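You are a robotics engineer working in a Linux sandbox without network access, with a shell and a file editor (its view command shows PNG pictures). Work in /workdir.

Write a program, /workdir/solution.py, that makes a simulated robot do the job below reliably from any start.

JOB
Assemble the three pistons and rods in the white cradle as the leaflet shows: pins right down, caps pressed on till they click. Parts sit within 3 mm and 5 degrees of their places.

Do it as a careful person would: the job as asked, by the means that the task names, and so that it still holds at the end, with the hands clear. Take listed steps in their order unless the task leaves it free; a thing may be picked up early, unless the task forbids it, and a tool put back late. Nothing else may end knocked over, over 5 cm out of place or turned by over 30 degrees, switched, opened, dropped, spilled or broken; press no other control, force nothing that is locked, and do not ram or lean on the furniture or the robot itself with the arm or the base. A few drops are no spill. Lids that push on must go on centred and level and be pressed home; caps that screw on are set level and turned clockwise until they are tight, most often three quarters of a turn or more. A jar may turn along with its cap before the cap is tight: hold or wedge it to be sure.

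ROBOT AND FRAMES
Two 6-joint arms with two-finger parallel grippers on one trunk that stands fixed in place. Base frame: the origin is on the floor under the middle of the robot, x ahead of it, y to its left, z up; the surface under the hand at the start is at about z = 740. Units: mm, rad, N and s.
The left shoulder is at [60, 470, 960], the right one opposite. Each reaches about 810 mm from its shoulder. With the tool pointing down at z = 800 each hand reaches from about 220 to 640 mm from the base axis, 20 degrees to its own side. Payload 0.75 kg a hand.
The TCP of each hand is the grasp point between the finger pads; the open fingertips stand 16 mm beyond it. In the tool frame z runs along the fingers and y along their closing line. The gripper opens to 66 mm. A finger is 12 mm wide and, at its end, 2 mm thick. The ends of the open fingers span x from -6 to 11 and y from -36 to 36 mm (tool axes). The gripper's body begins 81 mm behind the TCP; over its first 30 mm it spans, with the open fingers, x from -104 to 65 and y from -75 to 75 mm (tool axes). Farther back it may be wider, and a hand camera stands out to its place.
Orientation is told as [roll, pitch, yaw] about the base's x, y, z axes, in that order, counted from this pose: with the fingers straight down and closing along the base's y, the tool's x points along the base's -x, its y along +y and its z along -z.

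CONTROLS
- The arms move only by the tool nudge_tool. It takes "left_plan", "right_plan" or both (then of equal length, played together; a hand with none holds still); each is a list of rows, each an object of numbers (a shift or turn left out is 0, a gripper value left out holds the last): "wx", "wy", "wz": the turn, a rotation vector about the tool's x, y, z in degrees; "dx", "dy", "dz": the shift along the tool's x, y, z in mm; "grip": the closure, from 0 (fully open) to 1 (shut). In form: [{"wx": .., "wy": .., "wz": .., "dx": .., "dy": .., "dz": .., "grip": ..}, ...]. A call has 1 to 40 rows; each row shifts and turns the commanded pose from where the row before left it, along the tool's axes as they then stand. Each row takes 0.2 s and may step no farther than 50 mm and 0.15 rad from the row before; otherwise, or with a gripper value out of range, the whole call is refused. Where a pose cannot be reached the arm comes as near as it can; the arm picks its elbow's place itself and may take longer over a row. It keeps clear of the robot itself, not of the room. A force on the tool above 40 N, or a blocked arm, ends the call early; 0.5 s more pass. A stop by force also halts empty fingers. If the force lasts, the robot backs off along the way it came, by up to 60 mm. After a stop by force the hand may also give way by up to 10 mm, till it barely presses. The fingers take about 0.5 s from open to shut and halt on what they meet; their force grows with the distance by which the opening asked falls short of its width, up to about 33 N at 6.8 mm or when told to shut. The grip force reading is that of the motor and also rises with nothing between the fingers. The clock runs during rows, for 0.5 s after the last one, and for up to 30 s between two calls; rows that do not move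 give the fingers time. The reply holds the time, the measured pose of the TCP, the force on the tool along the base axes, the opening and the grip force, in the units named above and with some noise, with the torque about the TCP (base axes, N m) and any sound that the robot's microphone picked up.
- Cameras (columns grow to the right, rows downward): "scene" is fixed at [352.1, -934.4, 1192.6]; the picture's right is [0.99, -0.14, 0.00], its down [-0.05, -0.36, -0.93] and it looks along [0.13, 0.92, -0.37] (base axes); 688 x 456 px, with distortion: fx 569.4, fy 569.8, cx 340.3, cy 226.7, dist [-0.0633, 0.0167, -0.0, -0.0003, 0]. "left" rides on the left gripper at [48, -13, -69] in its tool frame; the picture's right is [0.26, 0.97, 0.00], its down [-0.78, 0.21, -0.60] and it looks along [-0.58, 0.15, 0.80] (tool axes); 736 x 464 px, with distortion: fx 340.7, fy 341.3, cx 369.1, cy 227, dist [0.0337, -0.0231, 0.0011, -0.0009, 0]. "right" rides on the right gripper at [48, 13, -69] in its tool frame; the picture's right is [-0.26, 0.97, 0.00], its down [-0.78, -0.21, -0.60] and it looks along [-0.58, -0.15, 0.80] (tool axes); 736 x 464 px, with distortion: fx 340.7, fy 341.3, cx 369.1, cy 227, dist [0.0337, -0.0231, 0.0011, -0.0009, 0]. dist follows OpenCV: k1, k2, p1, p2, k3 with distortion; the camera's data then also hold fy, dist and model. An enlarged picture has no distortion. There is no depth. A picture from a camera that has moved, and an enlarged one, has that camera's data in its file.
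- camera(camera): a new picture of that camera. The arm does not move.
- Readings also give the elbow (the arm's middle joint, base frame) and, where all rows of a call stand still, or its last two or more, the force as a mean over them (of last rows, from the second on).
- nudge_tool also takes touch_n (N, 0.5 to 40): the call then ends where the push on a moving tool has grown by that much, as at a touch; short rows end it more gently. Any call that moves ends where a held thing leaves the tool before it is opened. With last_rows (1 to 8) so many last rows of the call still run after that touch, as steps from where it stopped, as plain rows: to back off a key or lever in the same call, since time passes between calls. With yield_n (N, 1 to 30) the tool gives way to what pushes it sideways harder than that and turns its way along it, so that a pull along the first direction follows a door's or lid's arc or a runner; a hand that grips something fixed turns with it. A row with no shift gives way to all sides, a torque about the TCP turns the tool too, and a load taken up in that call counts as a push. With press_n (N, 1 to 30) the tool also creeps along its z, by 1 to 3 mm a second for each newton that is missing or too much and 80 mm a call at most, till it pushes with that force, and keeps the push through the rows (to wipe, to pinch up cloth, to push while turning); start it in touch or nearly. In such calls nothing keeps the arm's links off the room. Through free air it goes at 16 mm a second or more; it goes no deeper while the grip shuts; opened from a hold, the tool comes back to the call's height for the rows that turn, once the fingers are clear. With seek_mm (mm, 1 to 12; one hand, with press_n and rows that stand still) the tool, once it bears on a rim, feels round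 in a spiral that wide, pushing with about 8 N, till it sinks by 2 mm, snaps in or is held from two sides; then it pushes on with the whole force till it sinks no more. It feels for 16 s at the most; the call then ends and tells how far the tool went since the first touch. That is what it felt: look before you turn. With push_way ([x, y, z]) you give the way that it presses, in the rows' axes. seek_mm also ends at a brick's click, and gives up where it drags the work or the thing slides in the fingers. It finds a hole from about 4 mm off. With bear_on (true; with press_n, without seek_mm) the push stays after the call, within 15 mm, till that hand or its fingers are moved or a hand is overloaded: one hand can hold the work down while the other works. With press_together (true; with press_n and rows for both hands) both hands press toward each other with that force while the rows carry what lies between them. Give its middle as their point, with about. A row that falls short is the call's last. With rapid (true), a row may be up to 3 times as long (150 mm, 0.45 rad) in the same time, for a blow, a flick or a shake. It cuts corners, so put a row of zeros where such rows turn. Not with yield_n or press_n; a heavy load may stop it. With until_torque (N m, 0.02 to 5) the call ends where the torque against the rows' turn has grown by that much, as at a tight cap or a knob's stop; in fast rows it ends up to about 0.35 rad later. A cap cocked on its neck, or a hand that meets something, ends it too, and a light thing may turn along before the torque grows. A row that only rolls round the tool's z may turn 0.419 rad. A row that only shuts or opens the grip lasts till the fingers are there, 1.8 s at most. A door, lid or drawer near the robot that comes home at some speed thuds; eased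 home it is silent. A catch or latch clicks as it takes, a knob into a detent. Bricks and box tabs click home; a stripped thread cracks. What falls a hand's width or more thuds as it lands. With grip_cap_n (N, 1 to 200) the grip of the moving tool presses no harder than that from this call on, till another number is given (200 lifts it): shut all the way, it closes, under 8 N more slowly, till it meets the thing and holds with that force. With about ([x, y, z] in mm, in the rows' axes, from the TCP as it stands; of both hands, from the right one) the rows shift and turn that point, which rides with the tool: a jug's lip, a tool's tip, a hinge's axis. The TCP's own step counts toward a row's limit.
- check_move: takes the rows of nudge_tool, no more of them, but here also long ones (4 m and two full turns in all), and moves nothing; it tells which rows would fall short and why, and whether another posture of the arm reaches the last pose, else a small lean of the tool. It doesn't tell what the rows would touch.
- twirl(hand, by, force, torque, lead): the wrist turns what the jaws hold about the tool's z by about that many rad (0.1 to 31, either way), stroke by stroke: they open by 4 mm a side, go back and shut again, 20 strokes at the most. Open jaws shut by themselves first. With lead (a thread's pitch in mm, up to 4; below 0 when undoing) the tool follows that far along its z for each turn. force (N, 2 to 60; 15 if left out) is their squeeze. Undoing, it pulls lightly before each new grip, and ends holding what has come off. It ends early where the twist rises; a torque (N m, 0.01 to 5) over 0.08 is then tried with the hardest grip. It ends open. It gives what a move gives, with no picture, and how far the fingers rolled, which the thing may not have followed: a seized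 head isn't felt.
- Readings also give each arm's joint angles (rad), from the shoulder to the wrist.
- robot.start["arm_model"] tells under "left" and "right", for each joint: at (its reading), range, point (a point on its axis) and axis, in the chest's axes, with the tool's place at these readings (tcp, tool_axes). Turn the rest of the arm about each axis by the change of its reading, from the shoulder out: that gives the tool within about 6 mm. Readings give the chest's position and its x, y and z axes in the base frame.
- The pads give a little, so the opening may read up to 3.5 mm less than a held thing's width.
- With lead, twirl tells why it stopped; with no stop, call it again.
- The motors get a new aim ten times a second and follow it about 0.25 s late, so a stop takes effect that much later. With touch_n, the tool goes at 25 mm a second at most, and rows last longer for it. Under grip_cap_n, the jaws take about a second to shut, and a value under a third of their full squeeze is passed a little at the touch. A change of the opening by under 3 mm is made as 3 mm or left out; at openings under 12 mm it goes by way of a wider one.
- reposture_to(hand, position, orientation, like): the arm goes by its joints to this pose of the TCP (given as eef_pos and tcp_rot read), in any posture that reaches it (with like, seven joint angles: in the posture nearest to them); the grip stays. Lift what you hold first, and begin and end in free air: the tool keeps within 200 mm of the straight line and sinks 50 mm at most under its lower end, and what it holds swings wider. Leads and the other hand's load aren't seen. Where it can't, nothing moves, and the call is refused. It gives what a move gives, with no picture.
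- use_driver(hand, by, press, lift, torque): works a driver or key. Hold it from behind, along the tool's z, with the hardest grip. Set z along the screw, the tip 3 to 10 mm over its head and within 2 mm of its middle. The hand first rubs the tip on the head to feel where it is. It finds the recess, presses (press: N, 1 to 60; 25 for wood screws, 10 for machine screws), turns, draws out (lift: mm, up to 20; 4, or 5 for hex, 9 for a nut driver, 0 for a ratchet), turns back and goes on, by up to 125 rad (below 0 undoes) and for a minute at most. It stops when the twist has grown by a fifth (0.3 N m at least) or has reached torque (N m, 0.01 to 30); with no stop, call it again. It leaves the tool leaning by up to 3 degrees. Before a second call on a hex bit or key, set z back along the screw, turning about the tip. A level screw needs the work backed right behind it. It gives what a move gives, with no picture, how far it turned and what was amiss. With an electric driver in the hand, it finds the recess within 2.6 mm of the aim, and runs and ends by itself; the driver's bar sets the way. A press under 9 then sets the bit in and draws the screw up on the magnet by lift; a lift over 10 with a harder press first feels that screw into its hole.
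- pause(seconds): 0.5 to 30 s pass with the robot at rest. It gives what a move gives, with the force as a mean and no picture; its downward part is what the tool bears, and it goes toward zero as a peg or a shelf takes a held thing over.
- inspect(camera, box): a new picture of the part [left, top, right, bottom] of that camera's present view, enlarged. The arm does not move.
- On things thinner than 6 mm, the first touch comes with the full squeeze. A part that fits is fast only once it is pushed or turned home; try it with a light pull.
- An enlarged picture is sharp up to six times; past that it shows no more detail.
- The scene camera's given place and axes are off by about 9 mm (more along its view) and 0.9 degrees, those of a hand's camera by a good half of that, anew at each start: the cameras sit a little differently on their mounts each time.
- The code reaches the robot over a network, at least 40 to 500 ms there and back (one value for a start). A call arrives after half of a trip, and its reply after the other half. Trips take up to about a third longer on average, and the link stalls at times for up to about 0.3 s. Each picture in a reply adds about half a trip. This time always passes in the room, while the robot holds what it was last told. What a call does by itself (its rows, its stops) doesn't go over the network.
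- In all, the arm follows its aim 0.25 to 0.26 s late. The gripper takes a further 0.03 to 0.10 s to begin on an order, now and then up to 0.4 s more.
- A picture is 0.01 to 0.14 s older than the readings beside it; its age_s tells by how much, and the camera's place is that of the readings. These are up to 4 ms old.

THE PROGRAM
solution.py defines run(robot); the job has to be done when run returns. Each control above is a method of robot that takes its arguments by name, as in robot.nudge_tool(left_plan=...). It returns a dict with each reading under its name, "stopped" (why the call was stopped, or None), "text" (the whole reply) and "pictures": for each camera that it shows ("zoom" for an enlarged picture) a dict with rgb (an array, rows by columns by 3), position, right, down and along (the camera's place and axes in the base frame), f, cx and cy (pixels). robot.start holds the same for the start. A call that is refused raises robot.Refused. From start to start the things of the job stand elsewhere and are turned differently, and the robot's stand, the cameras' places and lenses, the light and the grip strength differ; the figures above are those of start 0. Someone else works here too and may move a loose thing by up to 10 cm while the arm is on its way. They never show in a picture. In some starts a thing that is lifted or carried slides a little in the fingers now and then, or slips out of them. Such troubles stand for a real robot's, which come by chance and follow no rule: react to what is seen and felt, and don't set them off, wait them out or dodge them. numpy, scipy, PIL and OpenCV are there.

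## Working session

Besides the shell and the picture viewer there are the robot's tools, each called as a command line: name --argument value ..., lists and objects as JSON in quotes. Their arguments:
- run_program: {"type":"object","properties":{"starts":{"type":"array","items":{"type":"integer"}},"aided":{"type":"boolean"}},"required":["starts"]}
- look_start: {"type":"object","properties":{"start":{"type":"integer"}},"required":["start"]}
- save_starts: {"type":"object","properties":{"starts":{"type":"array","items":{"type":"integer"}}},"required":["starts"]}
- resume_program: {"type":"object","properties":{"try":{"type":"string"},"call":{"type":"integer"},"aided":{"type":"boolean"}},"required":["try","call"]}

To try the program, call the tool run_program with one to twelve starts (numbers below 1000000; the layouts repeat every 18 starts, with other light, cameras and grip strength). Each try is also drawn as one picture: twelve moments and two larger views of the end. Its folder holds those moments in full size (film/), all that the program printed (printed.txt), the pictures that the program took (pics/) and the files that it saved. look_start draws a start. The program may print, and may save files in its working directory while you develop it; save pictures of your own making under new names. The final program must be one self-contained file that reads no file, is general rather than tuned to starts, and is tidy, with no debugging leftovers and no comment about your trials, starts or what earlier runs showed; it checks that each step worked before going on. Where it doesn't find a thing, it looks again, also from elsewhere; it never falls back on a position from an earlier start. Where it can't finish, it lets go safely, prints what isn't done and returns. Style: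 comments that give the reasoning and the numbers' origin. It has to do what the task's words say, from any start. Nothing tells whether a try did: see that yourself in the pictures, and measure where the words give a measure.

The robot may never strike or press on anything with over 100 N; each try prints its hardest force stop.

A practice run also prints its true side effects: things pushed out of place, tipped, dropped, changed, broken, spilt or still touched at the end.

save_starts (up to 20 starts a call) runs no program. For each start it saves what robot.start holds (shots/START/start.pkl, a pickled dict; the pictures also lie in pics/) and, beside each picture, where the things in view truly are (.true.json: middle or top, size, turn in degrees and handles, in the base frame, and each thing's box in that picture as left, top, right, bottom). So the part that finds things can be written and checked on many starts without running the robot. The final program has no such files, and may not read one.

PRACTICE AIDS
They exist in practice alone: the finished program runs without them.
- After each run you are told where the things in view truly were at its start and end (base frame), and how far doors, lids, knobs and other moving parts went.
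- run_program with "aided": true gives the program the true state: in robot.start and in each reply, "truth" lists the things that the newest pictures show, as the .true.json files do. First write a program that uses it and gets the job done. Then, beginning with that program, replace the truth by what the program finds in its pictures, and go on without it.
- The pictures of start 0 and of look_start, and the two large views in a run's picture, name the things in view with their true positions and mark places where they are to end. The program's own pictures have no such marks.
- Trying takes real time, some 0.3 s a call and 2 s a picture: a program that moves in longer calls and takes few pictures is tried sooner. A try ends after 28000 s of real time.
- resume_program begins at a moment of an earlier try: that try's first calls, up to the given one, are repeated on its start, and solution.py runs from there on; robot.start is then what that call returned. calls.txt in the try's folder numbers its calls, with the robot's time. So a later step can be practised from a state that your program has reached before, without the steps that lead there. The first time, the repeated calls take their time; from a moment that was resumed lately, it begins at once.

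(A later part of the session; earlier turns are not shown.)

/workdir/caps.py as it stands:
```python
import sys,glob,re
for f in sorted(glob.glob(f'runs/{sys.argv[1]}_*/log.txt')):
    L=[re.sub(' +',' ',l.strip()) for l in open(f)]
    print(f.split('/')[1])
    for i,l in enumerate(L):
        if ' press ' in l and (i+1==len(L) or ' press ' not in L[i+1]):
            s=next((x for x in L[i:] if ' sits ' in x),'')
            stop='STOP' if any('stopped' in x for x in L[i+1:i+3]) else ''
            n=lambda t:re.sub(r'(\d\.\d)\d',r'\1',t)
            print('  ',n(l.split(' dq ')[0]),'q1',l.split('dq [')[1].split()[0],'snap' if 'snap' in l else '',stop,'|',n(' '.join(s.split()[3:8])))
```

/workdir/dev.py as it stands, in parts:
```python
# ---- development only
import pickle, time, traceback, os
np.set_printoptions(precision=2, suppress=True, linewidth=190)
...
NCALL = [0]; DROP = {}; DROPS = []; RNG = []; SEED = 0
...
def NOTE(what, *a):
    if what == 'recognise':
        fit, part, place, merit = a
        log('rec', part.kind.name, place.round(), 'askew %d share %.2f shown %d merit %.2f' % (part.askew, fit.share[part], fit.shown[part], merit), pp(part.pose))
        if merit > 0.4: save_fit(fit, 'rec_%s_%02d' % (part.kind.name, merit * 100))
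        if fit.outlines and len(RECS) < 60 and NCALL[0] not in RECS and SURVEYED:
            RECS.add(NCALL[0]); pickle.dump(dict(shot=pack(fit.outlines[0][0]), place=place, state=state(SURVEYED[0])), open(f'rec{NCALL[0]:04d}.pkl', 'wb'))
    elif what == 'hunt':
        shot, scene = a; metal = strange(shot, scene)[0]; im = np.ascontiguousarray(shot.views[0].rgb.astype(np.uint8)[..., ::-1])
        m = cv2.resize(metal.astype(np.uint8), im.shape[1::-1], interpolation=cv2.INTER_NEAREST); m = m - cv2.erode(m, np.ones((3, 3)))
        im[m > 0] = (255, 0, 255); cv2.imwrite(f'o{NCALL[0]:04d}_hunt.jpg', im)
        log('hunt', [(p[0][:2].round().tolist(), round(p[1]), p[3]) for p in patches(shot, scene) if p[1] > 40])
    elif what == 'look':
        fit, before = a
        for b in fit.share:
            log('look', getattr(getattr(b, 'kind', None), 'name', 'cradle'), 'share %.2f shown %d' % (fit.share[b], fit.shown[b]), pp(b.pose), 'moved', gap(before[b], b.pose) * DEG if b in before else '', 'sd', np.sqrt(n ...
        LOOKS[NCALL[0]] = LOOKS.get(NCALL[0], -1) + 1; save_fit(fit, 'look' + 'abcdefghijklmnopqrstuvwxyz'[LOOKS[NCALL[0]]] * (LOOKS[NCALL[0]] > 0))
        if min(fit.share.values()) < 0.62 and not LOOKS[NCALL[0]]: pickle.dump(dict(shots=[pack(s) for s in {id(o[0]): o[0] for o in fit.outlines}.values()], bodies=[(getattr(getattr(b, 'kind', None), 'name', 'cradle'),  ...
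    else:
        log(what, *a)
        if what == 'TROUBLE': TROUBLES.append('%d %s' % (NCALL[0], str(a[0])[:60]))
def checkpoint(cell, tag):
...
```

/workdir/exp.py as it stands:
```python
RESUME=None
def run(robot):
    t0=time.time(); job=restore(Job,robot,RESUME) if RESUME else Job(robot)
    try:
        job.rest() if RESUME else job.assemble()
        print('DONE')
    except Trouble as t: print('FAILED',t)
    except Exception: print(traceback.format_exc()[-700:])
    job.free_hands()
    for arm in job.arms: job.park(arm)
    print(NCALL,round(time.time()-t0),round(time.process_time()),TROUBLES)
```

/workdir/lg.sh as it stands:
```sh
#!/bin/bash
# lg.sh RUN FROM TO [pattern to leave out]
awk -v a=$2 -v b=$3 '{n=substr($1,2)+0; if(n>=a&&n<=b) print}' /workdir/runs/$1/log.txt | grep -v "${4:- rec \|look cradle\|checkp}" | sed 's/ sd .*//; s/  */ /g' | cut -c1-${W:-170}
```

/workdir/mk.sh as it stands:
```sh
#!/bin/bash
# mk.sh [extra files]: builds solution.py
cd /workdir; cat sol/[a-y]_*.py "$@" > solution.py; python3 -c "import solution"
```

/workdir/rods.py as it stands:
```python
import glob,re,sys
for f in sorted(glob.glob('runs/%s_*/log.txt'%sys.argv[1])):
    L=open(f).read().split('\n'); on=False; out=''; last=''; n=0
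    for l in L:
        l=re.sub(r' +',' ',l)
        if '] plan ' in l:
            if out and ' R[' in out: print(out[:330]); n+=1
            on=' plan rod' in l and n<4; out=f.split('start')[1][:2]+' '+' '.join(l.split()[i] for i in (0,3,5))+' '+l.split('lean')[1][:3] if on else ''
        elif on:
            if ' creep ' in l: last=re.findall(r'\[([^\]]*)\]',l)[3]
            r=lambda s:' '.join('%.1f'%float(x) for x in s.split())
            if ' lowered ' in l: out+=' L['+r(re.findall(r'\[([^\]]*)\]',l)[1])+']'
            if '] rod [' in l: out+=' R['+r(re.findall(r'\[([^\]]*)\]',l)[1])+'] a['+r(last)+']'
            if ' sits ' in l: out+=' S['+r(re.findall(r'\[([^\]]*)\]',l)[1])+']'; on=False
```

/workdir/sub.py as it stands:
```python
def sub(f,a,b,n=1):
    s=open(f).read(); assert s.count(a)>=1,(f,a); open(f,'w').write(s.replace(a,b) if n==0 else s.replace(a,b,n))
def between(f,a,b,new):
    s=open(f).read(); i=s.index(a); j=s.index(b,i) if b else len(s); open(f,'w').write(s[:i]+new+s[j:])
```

```bash
cd /workdir && echo 42 && W=150 ./lg.sh 040_start42 800 835 " rec \|look cradle\|checkp\|creep\|press" && echo 33 && W=150 ./lg.sh 040_start33 690 735 " rec \|look cradle\|checkp\|creep\|press"; python3 rods.py 040; python3 caps.py 040
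```

```text
42
[802] at grasp [ 0.56 0.13 -0.39] [ 0.41 0.25 -0.41 -0.22 0.16 0.12]
[803] shut 54.4 [-0.8 0.17 -0.41 -0.23 0.15 0.11]
[805] look cap share 0.70 shown 345 [ 408.2 -315.2 787.2] [ 1.5 2.6 47.4] moved [ 0.77 -0.29 0.33 1.11 2.61 0.82]
[805] hold [-4.2 0.7 17.9] [-178.9 7.6 179.3]
[808] look cap share 0.64 shown 691 [400.9 -9.1 768.7] [-2.3 0.7 5.8] moved [-0.39 -0.56 0.2 -1.63 0.24 -0.83]
[808] look cap share 0.65 shown 695 [400.9 -9.1 768.8] [-2.7 0.7 5.4] moved [-0.41 -0.59 0.22 -2.04 0.21 -1.24]
[808] look cap share 0.65 shown 702 [400.9 -9.1 768.8] [-2.8 0.6 5.4] moved [-0.43 -0.59 0.28 -2.11 0.11 -1.28]
[808] look cap share 0.63 shown 706 [401. -9.2 768.9] [-4.9 -0.5 3.3] moved [-0.38 -0.73 0.35 -4.3 -0.83 -3.39]
[808] look cap share 0.73 shown 708 [401. -9.1 769. ] [-2.5 -3.6 4.9] moved [-0.32 -0.6 0.45 -1.87 -4.09 -1.9 ]
[808] look cap share 0.80 shown 706 [401.2 -9.1 768.4] [-2. -2.2 4.6] moved [-0.11 -0.67 -0.11 -1.37 -2.7 -2.06]
[808] hold [-3.6 0.2 18.3] [ 179.8 4.9 -178.8]
[812] lowered [-0.07 -0.52 -0.23 -0.28 0.49 -0.02]
[816] look cap share 0.62 shown 724 [402.3 -6. 749.3] [-0.2 0. 6.7] moved [-0.14 -0.07 -0.42 -0.1 0.08 0.24]
[816] look cap share 0.74 shown 715 [403. -6. 747.1] [-0.2 0.1 8. ] moved [ 0.53 -0.18 -2.62 -0.15 0.2 1.54]
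[816] look cap share 0.55 shown 605 [404.5 -6.9 755.6] [-10.7 -25.3 7.7] moved [ 1.99 -1.22 5.82 -10.12 -25.25 -1.11]
[816] look cap share 0.59 shown 723 [403.1 -6.1 746.4] [-1.8 4.1 7.7] moved [ 0.64 -0.27 -3.31 -1.78 4.11 1.33]
[816] look cap share 0.72 shown 723 [403. -6.1 747.1] [-0.8 0. 7.6] moved [ 0.53 -0.26 -2.65 -0.72 0.08 1.18]
[816] look cap share 0.58 shown 682 [405.5 -5.9 749.5] [ -0.6 -17.9 5.5] moved [ 3.1 -0.38 -0.3 -0.61 -17.84 -0.98]
[816] look cap share 0.64 shown 635 [405.3 -5.4 752.3] [ 2.2 -24.1 8. ] moved [ 2.94 0.18 2.51 2.61 -24.06 2.03]
[816] sits cap 0 [-127.7 0.33 -30.58 -0.2 0.18 1.37]
[816] plan cap 0 0.97 right x -7 z -2 lean150 roll 0 [-81.1 -0.7 36.4] [-0. 0. 0.2]
[820] look cap share 0.74 shown 681 [402.4 -5.8 747.1] [179.8 -3. 8.3] moved [-0.22 -0.63 -0.46 0.11 3.16 -0.27]
[820] TROUBLE the cap needs another grasp
[820] sits cap 0 [-127.93 0.95 -30.11 -0.05 -2.97 1.65]
[820] plan cap 0 0.96 right x -7 z 2 lean 30 roll 0 [-81.1 -0.7 36.4] [-0. 0. 0.2]
[824] look cap share 0.72 shown 657 [403. -6.2 749.4] [0. 2.3 8.3] moved [-1.04 -0.42 1.55 0.21 5.48 0.11]
[828] at grasp [ 0.29 -0.75 -0.74] [-0.25 0.75 -0.72 -0.19 0.26 -0.2 ]
[829] shut 54.4 [-1.03 0.33 -0.04 0.2 0.37 -0.02]
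[831] look cap share 0.68 shown 318 [402.5 -6.3 783. ] [0.7 2.2 8. ] moved [ 0.23 -0.17 -0.78 0.58 -0.86 -0.03]
[831] hold [-10.2 0.4 18.8] [-179.3 29.1 -179.6]
[834] look cap share 0.65 shown 633 [491.8 2.8 795.9] [ 0.1 -0.1 6.6] moved [ 1.15 0.49 -0.21 0.08 -0.07 0.06]
[834] look cap share 0.64 shown 635 [492.1 2.9 795.8] [ 0.3 -0. 6.9] moved [ 1.43 0.54 -0.37 0.27 0. 0.33]
[834] look cap share 0.74 shown 646 [491.9 3. 796.6] [ 0.7 -2.9 8.1] moved [ 1.27 0.63 0.41 0.7 -2.91 1.49]
[834] look cap share 0.71 shown 634 [492. 3. 796.4] [ 1.2 -2.7 8.6] moved [ 1.34 0.71 0.28 1.23 -2.65 2.07]
[834] look cap share 0.36 shown 548 [491.4 10.7 790.1] [12.7 17.6 9.1] moved [ 1.67 8.43 -6.03 12.25 17.87 0.48]
[834] look cap share 0.65 shown 634 [492.1 2.8 795.7] [-0. 0.1 6.2] moved [ 1.47 0.45 -0.46 -0.01 0.15 -0.41]
[834] look cap share 0.70 shown 641 [491.7 3. 796.7] [ 0.9 -3.2 8.8] moved [ 1.11 0.7 0.6 1. -3.15 2.23]
[834] hold [-10.6 0.4 19.1] [-179.2 29.2 -179.7]
33
[696] look cap share 0.74 shown 1026 [514.7 68.6 776.9] [ 0.1 -0. 4. ] moved [-0.66 -0.49 0. -0.02 -0.01 0.3 ]
[696] look rod share 0.68 shown 1436 [514.9 68.7 777. ] [ 0.1 -0. 4. ] moved [ 0.05 -0.84 0.03 -0.03 0.02 0.53]
[696] sits cap 1 [-0.24 -0.05 0. -0.02 -0.01 0.01]
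[696] sits cap -1 [ -22.24 -132.44 -27.56 -0.09 0.09 -2.08]
[696] plan cap -1 0.99 right x -6 z 2 lean 10 roll 0 [-82.4 -89.4 36.4] [0. 0. 0.]
[699] look cap share 0.76 shown 357 [ 508.3 -242.6 747.8] [-0. 0.1 0.3] moved [-0.6 0.21 -0.86 -0.02 0.03 -0.92]
[703] at grasp [-0.01 -0.55 -0.9 ] [-0.06 0.56 -0.92 -0.04 -0.4 -0.25]
[704] shut 0.0 [-1.57 1.56 -0.35 -0.36 -0.63 -0.14]
[705] TROUBLE the fingers did not close on the cap as they should
[705] sits cap -1 [ -22.83 -132.21 -28.41 -0.11 0.12 -2.99]
[705] plan cap -1 0.97 right x -7 z -2 lean165 roll 0 [-82.4 -89.4 36.4] [0. 0. 0.]
[708] look cap share 0.00 shown 358 [ 508.5 -242.6 747.8] [180. 0.1 0.2] moved [ 0.19 -0.06 0. -0. -0. 0.02]
[708] look cap share 0.01 shown 394 [ 490.4 -255.3 752.2] [157.1 0.1 0.1] moved [-17.97 12.61 -4.37 -22.93 -0. 0.16]
[708] look cap share 0.00 shown 389 [ 490.9 -255.4 752.1] [-157.1 -0.1 0.6] moved [-17.52 12.66 -4.31 22.93 0.08 -0.41]
[708] look cap share 0.00 shown 378 [ 490.4 -255.2 752.2] [168.5 0.1 0.3] moved [-17.96 12.48 -4.34 -11.46 0. -0.01]
[708] look cap share 0.00 shown 371 [ 491.2 -255.1 752.1] [-168.5 0.2 1. ] moved [-17.22 12.42 -4.24 11.55 -0.14 -0.73]
[708] look cap share 0.00 shown 361 [ 490.4 -255.2 752.2] [180. 0.1 0.3] moved [-17.99 12.52 -4.35 0. -0.01 -0.01]
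[708] look cap share 0.00 shown 335 [ 504.3 -239.2 747.3] [-168.5 11.5 1.2] moved [ -3.99 -3.48 0.47 11.4 -11.42 0.22]
[712] hunt [([792.0, 1.0], 11997, np.False_)]
[714] hunt [([404.0, -246.0], 607, np.True_), ([795.0, 84.0], 16856, np.False_)]
[715] found cap [ 416.4 -243.8 747.6] [179.9 0. 2.2] False False
[715] TROUBLE the cap is not where it was
[715] sits cap -1 [-114.7 -128.2 -28.62 -0.19 0.04 -1.08]
[715] plan cap -1 0.98 right x -6 z 2 lean 10 roll 0 [-82.4 -89.4 36.4] [0. 0. 0.]
[717] look cap share 0.76 shown 358 [ 417.8 -245.2 748. ] [-0.1 0. 1.6] moved [ 1.31 -1.45 0.45 -0.01 -0.02 -0.61]
[721] at grasp [ 0.51 0.25 -0.59] [ 0.37 -0.19 -0.66 0.21 0.15 0.15]
[722] shut 54.2 [-2.42 -0.45 -0.38 0.3 -0.14 -0.36]
[724] look cap share 0.68 shown 346 [ 421.9 -245.9 785.2] [-0.8 2.3 1.2] moved [ 2.13 -0.02 0.27 -0.44 2.72 -0.14]
[724] hold [-5.6 -0.1 18.3] [ 179.6 12.7 -179.9]
[727] look cap share 0.61 shown 693 [ 481.4 -114. 791.3] [-0.7 0.6 3.4] moved [-0.27 0.69 -1.18 -0.29 -0. -0.13]
[727] look cap share 0.61 shown 695 [ 481.5 -114. 791.2] [-0.7 0.7 3.4] moved [-0.19 0.68 -1.36 -0.3 0.11 -0.1 ]
[727] look cap share 0.71 shown 701 [ 481.5 -114.2 791.5] [-0.6 -3.2 4.4] moved [-0.24 0.57 -0.97 -0.16 -3.79 0.87]
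[727] look cap share 0.74 shown 698 [ 481.6 -114.1 791.2] [-0.2 -3. 3. ] moved [-0.08 0.6 -1.26 0.16 -3.6 -0.56]
[727] look cap share 0.62 shown 673 [ 481.4 -114.1 791.2] [1.8 0.6 5.3] moved [-0.24 0.59 -1.36 2.15 0.03 1.79]
[727] look cap share 0.29 shown 641 [ 478.8 -113.9 794. ] [-13.4 -26.6 6.2] moved [ -2.9 0.93 1.49 -12.2 -27.33 -0.7 ]
[727] look cap share 0.72 shown 702 [ 481.5 -114.2 791.5] [-0.5 -3.1 4.5] moved [-0.21 0.56 -1.03 -0.15 -3.7 0.89]
[727] hold [-4.7 -0. 19. ] [ 179.5 9.1 -179.3]
[732] lowered [-0.14 0.5 0.51 -0.07 -0.03 -0.34]
28 [269] 1 left 170 L[0.7 0.9 -1.1 -0.1 0.1 -0.1] R[0.2 -0.5 1.4 -0.3 -0.3 -0.5] a[-3.4 7.0 -3.7] S[0.3 -0.8 0.1 -0.0 -0.0 -0.9]
28 [314] -1 right  25 L[1.1 1.3 0.8 0.4 -0.3 0.2] R[-0.0 -0.7 1.6 -0.1 -0.4 -0.1] a[-5.6 -6.3 -5.7] S[1.2 -0.8 0.1 -0.0 -0.0 -0.2]
28 [360] 0 right  45 L[0.5 0.3 1.4 0.0 0.2 0.6] R[-0.2 0.6 2.2 0.1 -0.8 0.1] a[-7.9 -6.7 -4.7] S[-1.4 0.9 -0.1 -0.0 0.0 0.5]
30 [252] 1 left  20 L[0.7 0.1 1.4 0.2 0.4 -0.1] R[-0.1 0.7 1.2 0.2 -0.2 0.2] a[-4.7 4.6 -3.8] S[-0.7 1.8 0.1 0.0 -0.0 0.4]
30 [295] 1 left 155 R[0.4 0.7 0.6 -3.0 -0.3 0.7] a[0.7 -6.2 0.8] S[0.2 1.3 0.0 -0.0 -0.0 0.6]
30 [318] -1 right 150 L[3.0 -2.0 -1.8 0.5 0.5 -0.3] R[0.1 0.5 0.4 1.0 0.6 -0.0] a[-3.1 -4.3 -5.8] S[0.4 -0.3 0.1 -0.0 -0.0 -0.2]
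30 [362] 0 right  40 L[0.7 0.8 1.0 0.1 0.1 0.3] R[0.1 -0.2 1.0 0.5 -0.5 -0.2] a[-5.1 -3.1 -2.4] S[0.3 0.5 0.0 0.0 -0.0 -0.3]
33 [236] 1 left  25 L[0.8 -0.8 1.1 0.1 0.1 -0.3] R[0.7 0.4 0.9 0.4 -0.2 0.3] a[-3.7 3.7 -2.2] S[0.3 0.2 0.0 0.0 -0.0 0.3]
33 [279] -1 right  15 L[0.8 1.1 0.8 0.3 -0.2 -0.1] R[-0.4 -0.1 0.9 0.3 -0.3 0.2] a[-2.7 -3.0 -1.2] S[-0.9 -0.2 0.0 -0.0 -0.0 0.0]
33 [339] 0 right  35 L[0.5 0.1 0.7 -0.1 -0.1 -0.2] R[-0.1 0.4 0.7 0.3 -0.1 -0.2] a[-4.1 -5.6 -2.4] S[-0.0 -1.0 0.1 -0.0 -0.0 -0.5]
36 [259] 1 left 170 L[-0.7 0.6 -0.8 0.3 0.1 0.2] R[-0.4 0.1 -1.8 0.4 0.6 -0.3] a[-2.2 4.3 2.7] S[0.3 0.6 -0.0 -0.0 0.0 -0.1]
36 [302] -1 right 150 L[0.8 -1.0 -1.1 0.2 -0.1 -0.5] R[1.1 0.9 1.7 0.7 -1.1 0.0] a[-3.0 -2.7 -4.4] S[0.8 0.8 0.0 -0.0 -0.0 0.3]
36 [375] 0 left  40 L[0.3 0.5 0.8 -0.0 -0.1 0.1] R[0.3 -0.1 1.3 0.2 0.1 -0.0] a[-2.8 -0.6 1.1] S[1.9 0.1 0.1 0.0 -0.0 -0.1]
36 [412] 0 left  45 R[-4.5 0.7 0.8 0.0 -0.5 0.3] a[-0.6 2.5 0.4] S[-5.0 0.3 0.0 0.0 0.0 0.0]
42 [247] 1 left 170 L[0.4 -0.4 -0.9 0.2 0.2 0.1] R[1.1 -1.9 1.9 -0.4 -1.3 -0.1] a[-4.6 8.3 -4.8] S[0.7 -2.3 0.0 0.0 0.0 -0.9]
42 [294] 1 left 155 R[1.7 -1.3 0.8 -1.1 -0.6 -0.5] a[-0.8 -0.5 -0.3] S[1.0 -1.2 0.0 -0.0 -0.0 -0.5]
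42 [310] -1 right  25 L[1.9 0.4 0.7 0.6 -0.7 0.3] R[0.3 -0.4 1.6 0.8 -0.3 -0.1] a[-4.9 -5.2 -6.0] S[1.3 -0.6 0.1 -0.0 -0.0 0.0]
42 [379] 0 right  45 L[0.8 0.7 1.3 -0.1 0.2 -0.1] R[0.8 0.3 2.2 -0.2 -0.8 0.3] a[-8.5 -7.0 -4.9] S[1.0 0.6 0.1 0.0 -0.0 0.2]
44 [290] 1 left  40 L[0.0 -0.7 1.3 0.1 0.5 -0.1] R[0.4 -1.4 1.6 -0.1 -0.6 -0.2] a[-7.0 6.0 -4.6] S[1.9 -1.2 0.1 0.0 -0.0 -0.3]
44 [337] 1 left 150 R[1.3 -1.8 0.7 -1.0 -0.6 -0.5] a[-0.6 1.0 -0.9] S[0.9 -0.2 0.0 -0.0 -0.0 -0.3]
44 [354] -1 right  15 L[0.3 0.2 1.1 0.1 -0.1 0.0] R[-0.1 0.5 1.2 0.1 -0.4 0.3] a[-2.0 -3.7 -0.8] S[0.1 0.2 0.0 -0.0 -0.0 0.2]
44 [427] 0 right  35 L[0.1 0.0 1.1 -0.1 0.2 0.0] R[0.3 -0.5 1.0 0.5 -0.4 0.2] a[-4.0 -5.2 -2.2] S[0.9 -0.7 0.1 -0.0 -0.0 0.1]
040_start28
   [649] press 18 gone [0.9 0.1 1.4] F [-17.6, 0.9, 1.3] q1 -92.   | 1 [-0.0 -0.1 0.0 -0.0
   [650] press 20 gone [1.7 0.4 1.3] F [-18.3, -1.2, 1.4] q1 -99. snap  | 1 [-0.0 -0.1 0.0 -0.0
   [725] press 20 gone [ 0.2 -0.2 0.0] F [-21.4, -5.2, 2.2] q1 -84.   | -1 [-0.1 0.1 0.0 -0.0
   [726] press 22 gone [ 1.6 -0.7 0.3] F [-18.9, -1.0, 2.5] q1 -90. snap  | -1 [-0.1 0.1 0.0 -0.0
   [828] press 22 gone [ 0.6 -0.4 0.0] F [-23.3, -9.2, 3.7] q1 -100.   | 0 [-0.1 0.0 -0.0 -0.0
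   [829] press 24 gone [ 1.1 -0.1 0.4] F [-20.9, -6.9, 2.1] q1 -100. snap  | 0 [-0.1 0.0 -0.0 -0.0
040_start30
   [693] press 12 gone [0.3 0.0 0.1 ] F [-11.3, -3.7, 0.7] q1 -60.   | 1 [-0.3 0.1 -0.0 -0.0
   [694] press 14 gone [ 0.7 -0.0 0.3] F [-11.8, -6.0, 1.0] q1 -70. snap  | 1 [-0.3 0.1 -0.0 -0.0
   [771] press 20 gone [ 0.5 -0.6 0.7] F [-20.6, -3.4, 2.7] q1 -85.   | -1 [-0.1 0. -0.0 0.0
   [772] press 22 gone [ 1.4 -0.8 1.0] F [-20.9, -3.4, 3.3] q1 -92. snap  | -1 [-0.1 0. -0.0 0.0
   [882] press 12 gone [ 0.0 -0.3 -0.0] F [-14.8, -6.7, 2.7] q1 -65.   | 0 [-0.2 0.0 -0.0 -0.
   [883] press 14 gone [ 1.1 -0.4 0.0] F [-11.8, 1.5, 0.5] q1 -74. snap  | 0 [-0.2 0.0 -0.0 -0.
040_start33
   [688] press 16 gone [0.6 0.3 0.1] F [-18.1, 2.7, 2.9] q1 -84.   | 1 [-0.2 -0.0 0. -0.0
   [689] press 18 gone [1.5 0.6 0.2] F [-15.6, -0.2, 2.8] q1 -94. snap  | 1 [-0.2 -0.0 0. -0.0
   [780] press 16 gone [ 0.6 -0.6 0.1 ] F [-12.1, 1.6, -1.1] q1 -64.   | -1 [-0.1 -0. -0.0 -0.0
   [781] press 18 gone [ 1.4 -0.6 0.1 ] F [-15.5, 1.9, 0.3] q1 -71. snap  | -1 [-0.1 -0. -0.0 -0.0
   [876] press 14 gone [ 0.5 -0.0 0.1] F [-14.1, -1.5, 0.4] q1 -74.   | 0 [-0.2 -0.0 0. -0.0
   [877] press 16 gone [ 1.9 -0.2 0.3] F [-11.8, 4.1, -0.9] q1 -82. snap  | 0 [-0.2 -0.0 0. -0.0
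040_start36
   [750] press 20 gone [0.8 0.8 0.1] F [-22.5, 3.4, 1.9] q1 -98.   | 1 [-0.1 -0.0 0.0 -0.0
   [751] press 22 gone [1.7 0.5 0.1] F [-21.5, 0.8, 1.7] q1 -96. snap  | 1 [-0.1 -0.0 0.0 -0.0
   [830] press 20 gone [ 0.5 -1.0 0.8] F [-18.1, -3.6, 1.2] q1 -81.   | -1 [-0.1 -0.0 -0. 0.0
   [831] press 22 gone [ 1.6 -2.7 0.6] F [-21.1, -4.1, 0.7] q1 -86. snap  | -1 [-0.1 -0.0 -0. 0.0
   [905] press 20 gone [ 0.9 -1.9 -0.2] F [-19.6, -8.6, 3.4] q1 -95.   | 0 [-0.1 0. -0.0 -0.0
   [906] press 22 gone [ 1.9 -1.4 0.6] F [-19.4, -8.4, 2.6] q1 -94. snap  | 0 [-0.1 0. -0.0 -0.0
040_start42
   [710] press 16 gone [-0.3 1.0 -0.1] F [-15.4, -2.5, 3.5] q1 -82.   | 1 [-0.2 0.0 0.0 -0.0
   [711] press 18 gone [0.8 1.7 0.1] F [-18.8, 2.1, 1.7] q1 -90. snap  | 1 [-0.2 0.0 0.0 -0.0
   [788] press 24 gone [ 0.5 -2.4 0.2 ] F [-23.6, -3.9, 2.6] q1 -96.   | -1 [-0.2 -0.0 -0. -0.0
   [789] press 26 gone [ 0.4 -1.8 0.0] F [-24.0, -3.9, 2.4] q1 -96. snap  | -1 [-0.2 -0.0 -0. -0.0
   [887] press 16 gone [ 0.4 -0.1 -0.0] F [-16.3, -3.9, 2.3] q1 -84.   | 0 [-0.1 0.1 -0.0 -0.0
   [888] press 18 gone [ 1.5 -0.1 0.0] F [-14.1, 4.2, 0.7] q1 -92. snap  | 0 [-0.1 0.1 -0.0 -0.0
040_start44
   [744] press 14 gone [ 0.4 -0.4 -0.4 ] F [-14.2, 0.2, 0.0] q1 -75.   | 1 [-0.1 -0.0 0.0 -0.0
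   [745] press 16 gone [ 1.1 -0.0 -0.3] F [-12.3, -6.8, 0.3] q1 -84. snap  | 1 [-0.1 -0.0 0.0 -0.0
   [826] press 22 gone [ 0.5 -1.3 -0.2] F [-20.0, -1.8, 0.9] q1 -86.   | -1 [-0.2 0.2 0.0 0.0
   [827] press 24 gone [ 1.7 -1.4 0.4] F [-20.8, -0.4, 2.6] q1 -93. snap  | -1 [-0.2 0.2 0.0 0.0
   [920] press 14 gone [ 0.0 -0.4 0.1] F [-12.5, 1.3, 0.0] q1 -71.   | 0 [-0.2 0.0 -0.0 -0.
   [921] press 16 gone [ 1.0 -1.0 0.1] F [-15.9, -4.8, 2.4] q1 -79. snap  | 0 [-0.2 0.0 -0.0 -0.
```

```bash
cd /workdir && W=150 ./lg.sh 040_start36 372 450 " rec \|look cradle\|checkp"
```

```text
[372] creep [-0. -0. -0.97] 0 [-0.92 -1.2 -0.35] -5 [-2.12 -0.45 -3.43] [ -9. -22. -1. -0. -1. -3.]
[372] lowered [ 1.06 0.87 -0.63 0.46 -0.39 0.29]
[375] look rod share 0.68 shown 549 [298. -4.2 750.2] [0.5 1.1 7.2] moved [ 0.86 -0.26 -0.3 0.28 0.85 0.61]
[375] sits rod 0 [-226.48 -0.01 -29.92 0.28 0.85 0.61]
[375] plan rod 0 0.67 left x 42 z -2 lean 40 roll 0 [-83.5 0.9 36.4] [0. 0. 0.]
[378] look rod share 0.70 shown 586 [298.9 -4.6 747.2] [0.3 1. 7.7] moved [ 0.86 -0.55 -3.02 -0.19 -0.06 0.46]
[380] creep [ 1.47 1.19 -2.33] 0 [ 2.93 -1.86 -5.58] -3 [-0.34 -0.11 -0.91] [ -5. -5. -22. -9. -2. -5.]
[381] creep [ 0.9 0.88 -2.85] 0 [ 1.44 -1.86 -2.78] -5 [ 0.12 -0.66 -0.96] [ -4. -5. -23. -9. -2. -6.]
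[382] creep [ 1.92 0.62 -2.34] 0 [-0.34 -0.45 -0.47] -5 [ 0.16 -1.32 -0.99] [ -3. -4. -23. -8. -1. -5.]
[382] at grasp [-0.34 -0.45 -0.47] [-0.69 0.37 -0.09 -0.15 0.33 -0.21]
[383] shut 19.1 [-0.84 0.25 0.02 -0.13 0.33 0.1 ]
[385] look rod share 0.63 shown 527 [299.6 -3.7 782.4] [ 0.1 -0.3 7.5] moved [-0.12 0.32 0.14 -0.19 -1.7 -0.49]
[385] look rod share 0.63 shown 528 [299.6 -3.7 782.4] [ 0. -0.3 7.4] moved [-0.12 0.32 0.15 -0.22 -1.7 -0.5 ]
[385] look rod share 0.22 shown 534 [301. -2.9 777.5] [ 21.3 -10. 4.7] moved [ 1.56 0.95 -4.73 20.7 -11.89 -1.1 ]
[385] look rod share 0.38 shown 553 [299.6 -3.7 780.4] [ 0.6 -10.1 5.8] moved [ 0.01 0.28 -1.87 0.18 -11.54 -2.09]
[385] look rod share 0.44 shown 533 [299. -3.8 781.3] [ 4.5 -5.4 5.7] moved [-0.64 0.27 -1.02 4.19 -6.93 -1.97]
[385] look rod share 0.33 shown 506 [302.6 -3.6 778.9] [10.3 -7.7 -3.8] moved [ 3. -0.02 -3.31 9.33 -10.11 -10.91]
[385] look rod share 0.47 shown 524 [299.2 -2.8 781.2] [ 0.6 -5.5 -0.8] moved [-0.34 1.29 -1.07 0.05 -6.99 -8.65]
[385] hold [36.6 -0. 12.4] [ 179.8 38.3 -179.7]
[387] look rod share 0.63 shown 527 [482.5 20.5 798. ] [0.4 0.3 7. ] moved [ 0.02 0.44 -0.16 -0.04 0.04 -0. ]
[387] look rod share 0.60 shown 531 [483. 20.6 797.7] [0.5 0.1 7. ] moved [ 0.46 0.51 -0.41 0.09 -0.16 0.02]
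[387] look rod share 0.37 shown 559 [483. 20.6 795.9] [ 1.1 -9.3 5.7] moved [ 0.49 0.47 -2.26 0.52 -9.57 -1.12]
[387] look rod share 0.22 shown 559 [485.7 22.9 793.9] [ 23.6 -11.4 5. ] moved [ 3.45 2.43 -4.21 22.89 -11.89 0.51]
[387] look rod share 0.17 shown 492 [488.8 16.9 792.2] [12. -8.7 -2.8] moved [ 5.87 -3.9 -5.87 10.81 -10. -8.77]
[387] look rod share 0.64 shown 517 [482.3 20.5 798.2] [-1.1 0.4 6.3] moved [-0.24 0.51 0.04 -1.56 0.17 -0.7 ]
[387] look rod share 0.41 shown 506 [482.1 20.7 798.9] [-6.9 5.6 6.8] moved [-0.4 0.77 0.75 -7.34 5.35 0.16]
[387] hold [36.6 -0. 12.5] [ 179.7 38.3 -179.6]
[389] creep [ 1.63 -0. -2.49] 0 [ 0.94 -1.99 -3.75] 0 [-0.49 0.53 0.3 ] [ 2. -14. -27. -2. 1. -6.]
[390] creep [ 1.43 -0. -2.64] 0 [-0.27 -0.57 -0.86] -1 [-0.92 0.38 0.56] [ 2. -16. -25. 0. 2. -9.]
[390] lowered [ 0.33 0.5 0.82 -0.01 -0.06 0.05]
[391] creep [ 1.44 2.63 -0. ] 0 [25.96 2.37 -1.41] 3 [-0.61 -0.77 -0.21] [ -5. -9. -35. 3. 2. -14.]
[392] creep [ 2.18 2.2 -0. ] 0 [22.44 3.77 -1.01] 5 [-1.65 -0.57 0.19] [ -5. -11. -34. 5. 6. -15.]
[393] creep [ 0. 3.08 -0. ] 0 [19.78 2.2 -1.16] 3 [-1.98 -0.56 0.04] [ -5. -15. -25. 1. -1. -10.]
[394] creep [ 1.67 2.49 -0. ] 0 [16.88 1.63 -0.84] 3 [-1.61 -0.72 0.36] [ -5. -12. -30. 3. 2. -12.]
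[395] creep [ 1.85 2.39 -0. ] 0 [12.89 2.18 -0.89] 5 [-2.62 -1.16 0.3 ] [ -3. -15. -25. 1. 2. -8.]
[396] creep [ 0.94 2.89 -0. ] 0 [10.7 1.06 -0.88] 4 [-2.13 -0.69 0.31] [ -4. -12. -30. 2. 2. -11.]
[397] creep [ 1.68 2.48 -0. ] 0 [ 9. 0.93 -0.76] 5 [-1.39 0.37 0.43] [ -6. -6. -43. 5. 8. -17.]
[398] creep [ 1.61 2.53 -0. ] 0 [ 5.71 0.77 -0.74] 5 [-1.68 0.21 0.46] [ -6. -6. -42. 5. 7. -16.]
[399] creep [ 1.39 2.64 -0. ] 0 [ 3.01 0.24 -1.01] 7 [-1.55 0.4 0.18] [ -5. -2. -50. 6. 11. -17.]
[400] creep [ 1.55 2.55 -0. ] 0 [-0.08 0.48 -0.18] 7 [-2.11 0.68 1.01] [ -6. -5. -45. 6. 10. -16.]
[402] look rod share 0.76 shown 696 [512.3 22.2 779.2] [0.4 0.2 6.5] moved [0.29 0.7 0.83 0.25 0. 0.32]
[402] look piston share 0.79 shown 760 [605.6 32.2 778.9] [0.4 0.3 6.9] moved [-0.14 0.29 0.01 -0.02 -0.09 0.03]
[402] hold [36.8 -0.1 12.7] [ 179.8 38.3 -179.8]
[402] rod0 [-10.54 0.5 1.41 0.19 0.01 -0.06]
[403] creep [ 1.7 2.46 -0. ] 0 [ 8.35 0.22 -1.22] -1 [-1.5 0.97 0.83] [ -7. -1. -53. 8. 11. -21.]
[404] creep [ 1.96 2.23 -0. ] 0 [ 5.2 0.41 -0.65] -2 [-1.67 0.87 1.4 ] [ -6. -3. -49. 5. 9. -18.]
[405] creep [ 1.64 2.48 -0. ] 0 [ 0.8 -0.13 -0.9 ] 0 [-2.41 -0.4 1.14] [ -3. -3. -48. 3. 12. -15.]
[406] creep [ 0.42 0.38 -0. ] 0 [-0.1 0.12 -0.9 ] 0 [-2.75 -0.55 1.15] [ -3. -6. -42. 2. 8. -11.]
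[406] rod [ 0.28 -0.13 1.3 0.23 0.15 -0.02]
[412] look rod share 0.80 shown 1325 [524.6 22.1 776.8] [0.1 0.2 6.4] moved [ 1.73 0.22 0.08 0.03 -0.01 -0.01]
[412] look piston share 0.74 shown 2212 [605.4 31. 778. ] [0.3 0.2 6.8] moved [ 0.01 -0.01 0.14 -0.01 -0.15 -0.01]
[412] sits rod 0 [ 1.93 0.06 0.1 0.03 -0.01 -0.11]
[412] plan rod 0 0.62 left x 42 z -1 lean 45 roll 0 [-83.4 0.9 36.4] [0. 0. 0.]
[415] look rod share 0.73 shown 1152 [523.2 21.7 777. ] [0.1 0.1 6.6] moved [-0.38 -0.08 0.08 -0. 0.01 0.08]
[417] creep [ 2.25 0. -1.94] 0 [ 3.44 -2.55 -2.29] -4 [0.73 0.15 0.64] [ -2. 4. -47. 4. 12. -17.]
[418] creep [ 2.83 0.93 -0. ] 0 [ 0.91 0.08 -0.84] -4 [-0.08 0.69 2.1 ] [ -2. -3. -38. 0. 9. -13.]
[418] at grasp [ 0.91 0.08 -0.84] [-0.09 -0.01 -1.2 -0.17 0.55 -0.19]
[419] shut 19.4 [-1.7 -0.26 -1.14 -0.22 0.32 -0.19]
[421] look rod share 0.66 shown 697 [523. 21. 777.] [ 0.2 -0.2 7. ] moved [-0.01 -0.43 0.13 0.02 -0.29 0.44]
[421] look piston share 0.78 shown 550 [604.1 30.6 777.8] [0.4 0.3 6.9] moved [-0.16 -0.05 -0.1 -0.02 -0.04 -0. ]
[421] look rod share 0.66 shown 700 [523. 21. 777.] [ 0.1 -0.2 7.1] moved [ 0.01 -0.43 0.13 -0.03 -0.28 0.46]
[421] look piston share 0.78 shown 550 [604.1 30.6 777.8] [0.4 0.3 6.9] moved [-0.16 -0.05 -0.1 -0.02 -0.04 -0. ]
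[421] look rod share 0.36 shown 684 [524.2 21.6 776.4] [-7.1 -0.7 7.3] moved [ 1.27 -0. -0.38 -7.27 -0.88 0.6 ]
[421] look piston share 0.78 shown 550 [604.1 30.6 777.8] [0.4 0.3 6.9] moved [-0.16 -0.02 -0.11 -0.02 -0.04 0.01]
[421] look rod share 0.32 shown 686 [524.2 18.1 774.4] [ 3.8 -10.1 6.2] moved [ 0.8 -3.5 -2.37 3.59 -10.26 -0.08]
[421] look piston share 0.77 shown 422 [604.1 30.6 777.8] [0.3 0.3 6.9] moved [-0.11 -0.04 -0.1 -0.02 -0.03 0. ]
[421] look rod share 0.40 shown 676 [522.6 24.2 777.9] [-5.1 4.7 6.4] moved [-0.12 2.81 1.04 -5.22 4.63 0. ]
[421] look piston share 0.77 shown 562 [604.1 30.6 777.8] [0.4 0.3 6.9] moved [-0.15 -0.03 -0.1 -0.02 -0.04 0. ]
[421] look rod share 0.25 shown 706 [522.5 20.7 781.6] [-22.6 0.1 5.3] moved [ -0.62 -0.66 4.8 -22.72 0.23 -1.33]
[421] look piston share 0.78 shown 537 [604.1 30.6 777.8] [0.3 0.3 6.9] moved [-0.12 -0. -0.08 -0.02 -0.04 0.01]
[421] look rod share 0.39 shown 648 [523.6 21.2 774.8] [ 5.5 -7.7 2.1] moved [ 0.62 -0.33 -1.99 5.05 -8.02 -4.12]
[421] look piston share 0.78 shown 490 [604.1 30.6 777.8] [0.3 0.3 6.9] moved [-0.12 -0.01 -0.09 -0.02 -0.04 -0. ]
[421] hold [34.8 -0.2 14.6] [179.9 44.3 179.9]
[421] rod0 [ 1.7 0.54 0.84 0.04 -0.3 0.41]
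[422] creep [-0. -1.09 -0. ] 0 [-0.67 -1.64 -0.39] -12 [ 1.12 -0.38 2.15] [ 9. -5. -31. 0. 9. -5.]
[423] creep [ 0.62 -1.08 -0. ] 0 [-0.15 -1.92 -0.5 ] -14 [ 2.28 -1.22 2.03] [ 10. -2. -38. 3. 9. -8.]
[424] creep [ 1. -0.91 -0. ] 0 [-0.1 -1.68 -0.4 ] -19 [ 3.13 -1.94 2.13] [ 10. -1. -38. 3. 7. -12.]
[425] creep [ 0.89 -0.77 -0. ] -13 [-2.14 1.59 -0.69] -1 [ 0.18 -2.33 1.85] [ 0. -14. -16. 7. -2. -12.]
[426] creep [-1.8 -0. -0. ] 0 [-2.39 1.98 -0.76] 3 [-2.09 -2.29 1.78] [ 1. -24. 4. 3. -6. -0.]
[427] creep [-2.12 -0. -0. ] 0 [-2.23 2.7 -1.14] 12 [-4.67 -1.72 1.4 ] [ 1. -28. 11. 5. -1. 6.]
[428] creep [-2.45 -0. -0.8 ] 0 [-0.28 1.31 -1.26] 15 [-4.83 -1.03 0.48] [ 0. -22. 2. 6. 5. 3.]
[429] creep [-0. 0.41 -0.88] 10 [ 4.78 -0.14 -0.42] -5 [-0.61 2.52 0.44] [ 4. -8. -21. 2. 6. -5.]
[429] rod [-4.53 0.69 0.82 0.04 -0.49 0.29]
[435] look rod share 0.71 shown 1216 [517. 20.6 776.3] [0.1 0. 6.6] moved [ 0.19 -0.16 0.01 0. 0. -0.25]
[435] look piston share 0.80 shown 2184 [604.8 30.4 777.8] [0.4 0.2 6.8] moved [ 0.5 -0.29 0.12 0.03 -0.05 -0.03]
[435] sits rod 0 [-4.99 0.32 0. 0. 0. 0.04]
[435] plan rod 0 0.62 left x 42 z -1 lean 45 roll 0 [-83. 0.6 36.4] [0. 0. 0.]
[438] look rod share 0.78 shown 1177 [517.8 21.4 777. ] [ 0.4 -0.4 6.5] moved [ 0.27 0.27 0.13 0.25 -0.24 -0.06]
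[440] creep [ 1.24 0. -2.73] 0 [ 1.53 -1.55 -4.33] -3 [-0.02 0.19 0.46] [ -1. -5. -28. -2. 4. -3.]
[441] creep [ 1.4 0. -2.66] 0 [ 0.36 -0.12 -1.01] -2 [-0.47 0.13 1.13] [ 0. -7. -25. -4. 5. -2.]
[441] at grasp [ 0.36 -0.12 -1.01] [-0.56 0.2 -0.93 0.07 0.32 -0.26]
[442] shut 19.1 [-1.69 0.19 -0.78 0.04 0.32 -0.34]
[444] look rod share 0.69 shown 670 [517.3 21.1 776.5] [ 0.3 -0.8 6.2] moved [-0.05 0.08 0.1 -0.12 -0.6 -0.35]
[444] look piston share 0.78 shown 454 [604.2 30.6 777.6] [0.4 0.2 6.8] moved [-0.14 -0.06 -0.1 -0.02 -0. -0.03]
[444] hold [35.5 0.1 14. ] [-179.7 44.1 -179.2]
[444] rod0 [-4.15 -0.32 1.77 0.13 -0.83 -0.37]
[445] creep [ 1.28 2.56 -0. ] 0 [ 4.18 0.99 -1.37] 7 [0.61 2.71 1.13] [ -3. -1. -34. -1. 6. -8.]
[446] creep [ 1.11 2.64 -0. ] 5 [ 2.1 1.29 -1.85] 0 [0.22 3.88 0.66] [ -6. -5. -28. 3. -0. -11.]
[447] creep [ 0. 1.72 -1.29] 0 [ 1.8 1.39 -1.84] 0 [-0.05 5.42 -0.63] [ -9. -4. -26. 2. -5. -10.]
[448] creep [-0. 1.6 -1.29] 0 [ 1.46 1.71 -1.88] 2 [-0.51 6.94 -1.96] [-12. -1. -28. 4. -4. -13.]
[449] creep [-0. 1.54 -1.31] 0 [ 0.15 2. -1.96] 4 [-1.54 7.62 -3.35] [-12. -1. -25. 1. -5. -9.]
[450] creep [-0. 0.93 -1.37] 0 [-0.3 2.04 -2.1 ] 6 [-1.84 8.22 -4.86] [-13. 3. -28. 3. -4. -10.]
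```

```bash
cd /workdir && cat sol/c_models.py; W=150 ./lg.sh 040_start36 450 462 " rec \|look cradle\|checkp"
```

```text
# ------------------------------------------------------------------------------------------------ the things
# All sizes are in mm and were measured in enlarged pictures, by fitting these shapes to them.
# Cradle axes: x along the lanes, 0 where they end at the seats; y = 0 on the middle lane; z = 0 on the table.

PITCH = 90.0        # from lane to lane
LANE = 28.06        # height of a lane's top
AXIS = 37.7         # height of a seated piston's axis
FLAT = 19.8         # from the piston's axis to its flats
BORE = 22.0         # from the piston's skirt end to its pin hole
HALF = 8.3          # half the thickness of rod and cap
SPAN = 105.3        # from the rod's split face to its eye


def seat(foot, stuff):
    """The trough and the end stop that hold a piston, as they stand on the cradle."""
    half = [(36, foot), (36, 28.4), (30.8, 28.4), (21.4, 17.5)]
    return [prism(half + [(-y, z) for y, z in half[::-1]], 0, 0.3, 33, stuff),
            prism([(53.2, foot), (62.8, foot), (62.8, 31.4), (56, 31.4), (53.2, 26)], 1, -20, 20, stuff)]


def cradle_model():
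    lip = prism([(28.46, LANE - 1), (32, LANE - 1), (32, LANE + 3.4), (30.4, LANE + 3.4), (28.46, LANE + 0.5)],
                0, -163.2, -55.5, WHITE)
    lane = [box(-163.2, 0, -32, 32, 7, LANE, WHITE)] + paired([lip]) + seat(7, WHITE)
    bolts = [lathe([(6, 7), (5, 11)], 2, BLACK, (x, 45), 12) for x in (-153.2, 55.9)]
    plate = box(-168.4, 67.2, -134.8, 134.8, 0, 7, GREEN)
    return Model([plate] + lane + paired(moved(lane, (0, PITCH, 0)) + bolts))


def piston_model():
    """x along the axis, from the skirt end to the crown; z up the pin hole, from the clip that stops the pin."""
    wide = np.sqrt(29 ** 2 - FLAT ** 2)
    corners = np.array([(0, -wide), (34.6, -wide), (34.6, wide), (0, wide)]) - (BORE, 0)
    a = np.sort(np.r_[np.linspace(-np.pi, np.pi, 24, endpoint=False) + 0.01, np.arctan2(corners[:, 1], corners[:, 0])])
    way = np.c_[np.cos(a), np.sin(a)]
    rim = way * (np.where(way > 0, corners[2], corners[0]) / way).min(1, keepdims=True) + (BORE, 0)
    hole = way * 8.1 + (BORE, 0)
    wall = loft([laid(rim, 2, 9.55), laid(rim, 2, FLAT), laid(hole, 2, FLAT), laid(hole, 2, 9.55)], SHINY, True)
    end = np.degrees(np.arcsin(FLAT / 29))
    cheek = prism(np.r_[arc(29, -end, end, 9), [(21, FLAT), (21, -FLAT)]], 0, 0, 34.6, SHINY)
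    bands = [34.6] + [37.55 + 4.78 * i + w for i in range(3) for w in (0, 1.4)] + [51.7]
    crown = lathe([(29, x) for x in bands], 0, [SHINY, BLACK] * 3 + [SHINY])
    clip = lathe([(8.1, -FLAT + 0.3), (8.1, -18), (6, -18), (6, -FLAT + 0.3)], 2, IRON, (BORE, 0), 16, True)
    return Model(paired([wall], 2) + paired([cheek]) + [crown, clip])


def half_bearing(boss):
    """Half of the big end with its shell; x from the split face into the metal."""
    end = np.degrees(np.arcsin(boss / 23.5))
    iron = np.r_[[(27.25, 0), (27.25, boss)], arc(23.5, end, 180 - end, 11), [(-27.25, boss), (-27.25, 0)],
                 arc(16.7, 180, 0, 15)]
    shell = np.r_[arc(16.7, 0, 180, 15), arc(15.5, 180, 0, 15)]
    return [prism(iron[:, ::-1], 2, -8.1, 8.1, IRON), prism(shell[:, ::-1], 2, -HALF, HALF, COPPER)]


def rod_model():
    """x from the split face to the eye."""
    shank = prism([(19, -10.1), (SPAN - 10, -7.2), (SPAN - 10, 7.2), (19, 10.1)], 2, -5.4, 5.4, IRON)
    eye = lathe([(11.6, -8), (11.6, 8), (8.2, 8), (8.2, -8)], 2, IRON, (SPAN, 0), 24, True)
    stud = lathe([(1.8, -21.1), (2.8, -19.9), (2.8, 1)], 0, IRON, (21.65, 0), 12)
    return Model(half_bearing(13.4) + [shank, eye] + paired([stud]))


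def finger_solids(opening):
    """Tool axes. The fingers toe in by 5.6 degrees, so that only their ends are the opening apart."""
    side = np.array([(-0.7, 15.6), (9.1, 15.6), (18, -27.3), (20.1, -37.8), (27.6, -45.6), (30.5, -52), (28, -59),
                     (20, -63), (-20, -63), (-26, -55), (-21.9, -43.9)])
    inner, outer = laid(side, 1, 0.098 * (15.6 - side[:, 1])), laid(side, 1, 2.2 + 0.416 * (15.6 - side[:, 1]))
    outer[:, 1] = np.minimum(outer[:, 1], 25)
    return paired(moved([loft([inner, outer], FINGER), box(-22, 20, 7, 24, -81, -62, FINGER)], (0, opening / 2, 0)))


def hand_model(side, opening):
    """Fingers, rail, motor, the plate on the back, and the camera on its stalk."""
    camera = prism([(65.5, -79.5), (56.5, -67.3), (44.3, -76.5), (53.5, -88.7)], 1, -10, 10, FINGER)
    hand = Model(finger_solids(opening) + moved([camera, box(0, 55, -5, 5, -95, -85, FINGER)], (0, -14 * side, 0))
                 + [box(-30, 24, -75, 75, -111, -81, FINGER), box(-45, 35, -35, 35, -210, -111, FINGER),
                    prism([(-30, -111), (-58, -85), (-111, -85), (-111, -124), (-30, -150)], 1, -30, 30, FINGER)])
    # Away from the fingers' ends, a skin point every 12 mm is enough, as nothing on the table is thinner.
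    cells = np.where(hand.skin[:, 2:] > -20, hand.skin, 12 * np.round(hand.skin / 12))
    hand.skin = hand.skin[np.unique(cells, axis=0, return_index=True)[1]]
    return hand


CRADLE, PISTON, ROD = cradle_model(), piston_model(), rod_model()
CAP = Model(moved(half_bearing(13.1), flip=(-1, 1, 1)))     # x = 0 on the split face, the metal behind it
PIN = Model([lathe([(4, -19), (6.3, -19), (7.5, -17.8), (7.5, 17.8), (6.3, 19), (4, 19)], 2,
                   [SHINY] * 5 + [BLACK], n=24, hollow=True)])
# A piston's or pin's share of its rack, in the part's own axes.
PISTON_RACK = Model(moved(seat(5, BROWN) + [box(-6, 68, -45, 45, -2, 5, BROWN)],
                          (0, 0, -AXIS)))
PIN_RACK = Model([box(-13, 13, -40, 40, -23, -5, BROWN)])
TRUNK = Body(Model([box(-150, 195, -600, 600, 0, 860, FINGER)]), np.eye(4))     # with the 25 mm that the arms keep from it
# The leaflet leans back at about 50 degrees, just behind the cradle.
LEAFLET, LEAFLET_PLACE = Model([box(0, 350, -260, 260, -4, 0, WHITE)]), pose(ry(-0.9), (80, -10, 0))


[450] creep [-0. 0.93 -1.37] 0 [-0.3 2.04 -2.1 ] 6 [-1.84 8.22 -4.86] [-13. 3. -28. 3. -4. -10.]
[451] creep [-0. 0.7 -0. ] 0 [-0.64 2.4 -2.16] 9 [-2.33 8.87 -4.92] [-14. 5. -33. 6. 2. -12.]
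[452] creep [-0. 0.66 -0. ] 0 [-1.71 2.31 -1.9 ] 9 [-2.91 8.63 -4.67] [-13. 1. -24. 0. -2. -5.]
[453] creep [-2.01 0. -0. ] 0 [-2.26 2.67 -2.13] 13 [-5.55 8.42 -4.9 ] [-12. -10. -2. -4. -5. 6.]
[453] rod [ 2.14 -2.91 2.54 -0.13 -1.33 -0.72]
[460] look rod share 0.74 shown 1177 [523.5 19.9 776.2] [0.2 0.1 6. ] moved [-0.41 -0.01 -0. -0.02 0.01 0.24]
[460] look piston share 0.79 shown 2457 [604.6 30.6 777.6] [0.5 0.2 6.8] moved [ 0.59 -0.3 0.11 0.04 -0.02 -0.01]
[460] sits rod 0 [ 1.5 -2.46 -0.03 -0.02 0.01 -0.54]
[460] plan rod 0 0.58 left x 42 z -1 lean 45 roll 0 [-82.9 0.6 36.4] [0. 0. 0.]
```

```bash
cd /workdir && sed -i '1s/.*/RESUME=None; DROP=dict(piston=1,rod=1,pin=1,cap=1); SEED=1/' exp.py && python3 - <<'E'
from sub import sub
sub('dev.py', "import pickle, time, traceback, os", "import pickle, time, traceback, os, warnings; warnings.filterwarnings('ignore', 'Gimbal')")
sub('dev.py', "TROUBLES.append('%d %s' % (NCALL[0], str(a[0])[:60]))", "TROUBLES.append('%d %s' % (NCALL[0], str(a[0]).split(': ')[-1][:40]))")
E
./mk.sh dev.py exp.py
```

```text
(no output)
```

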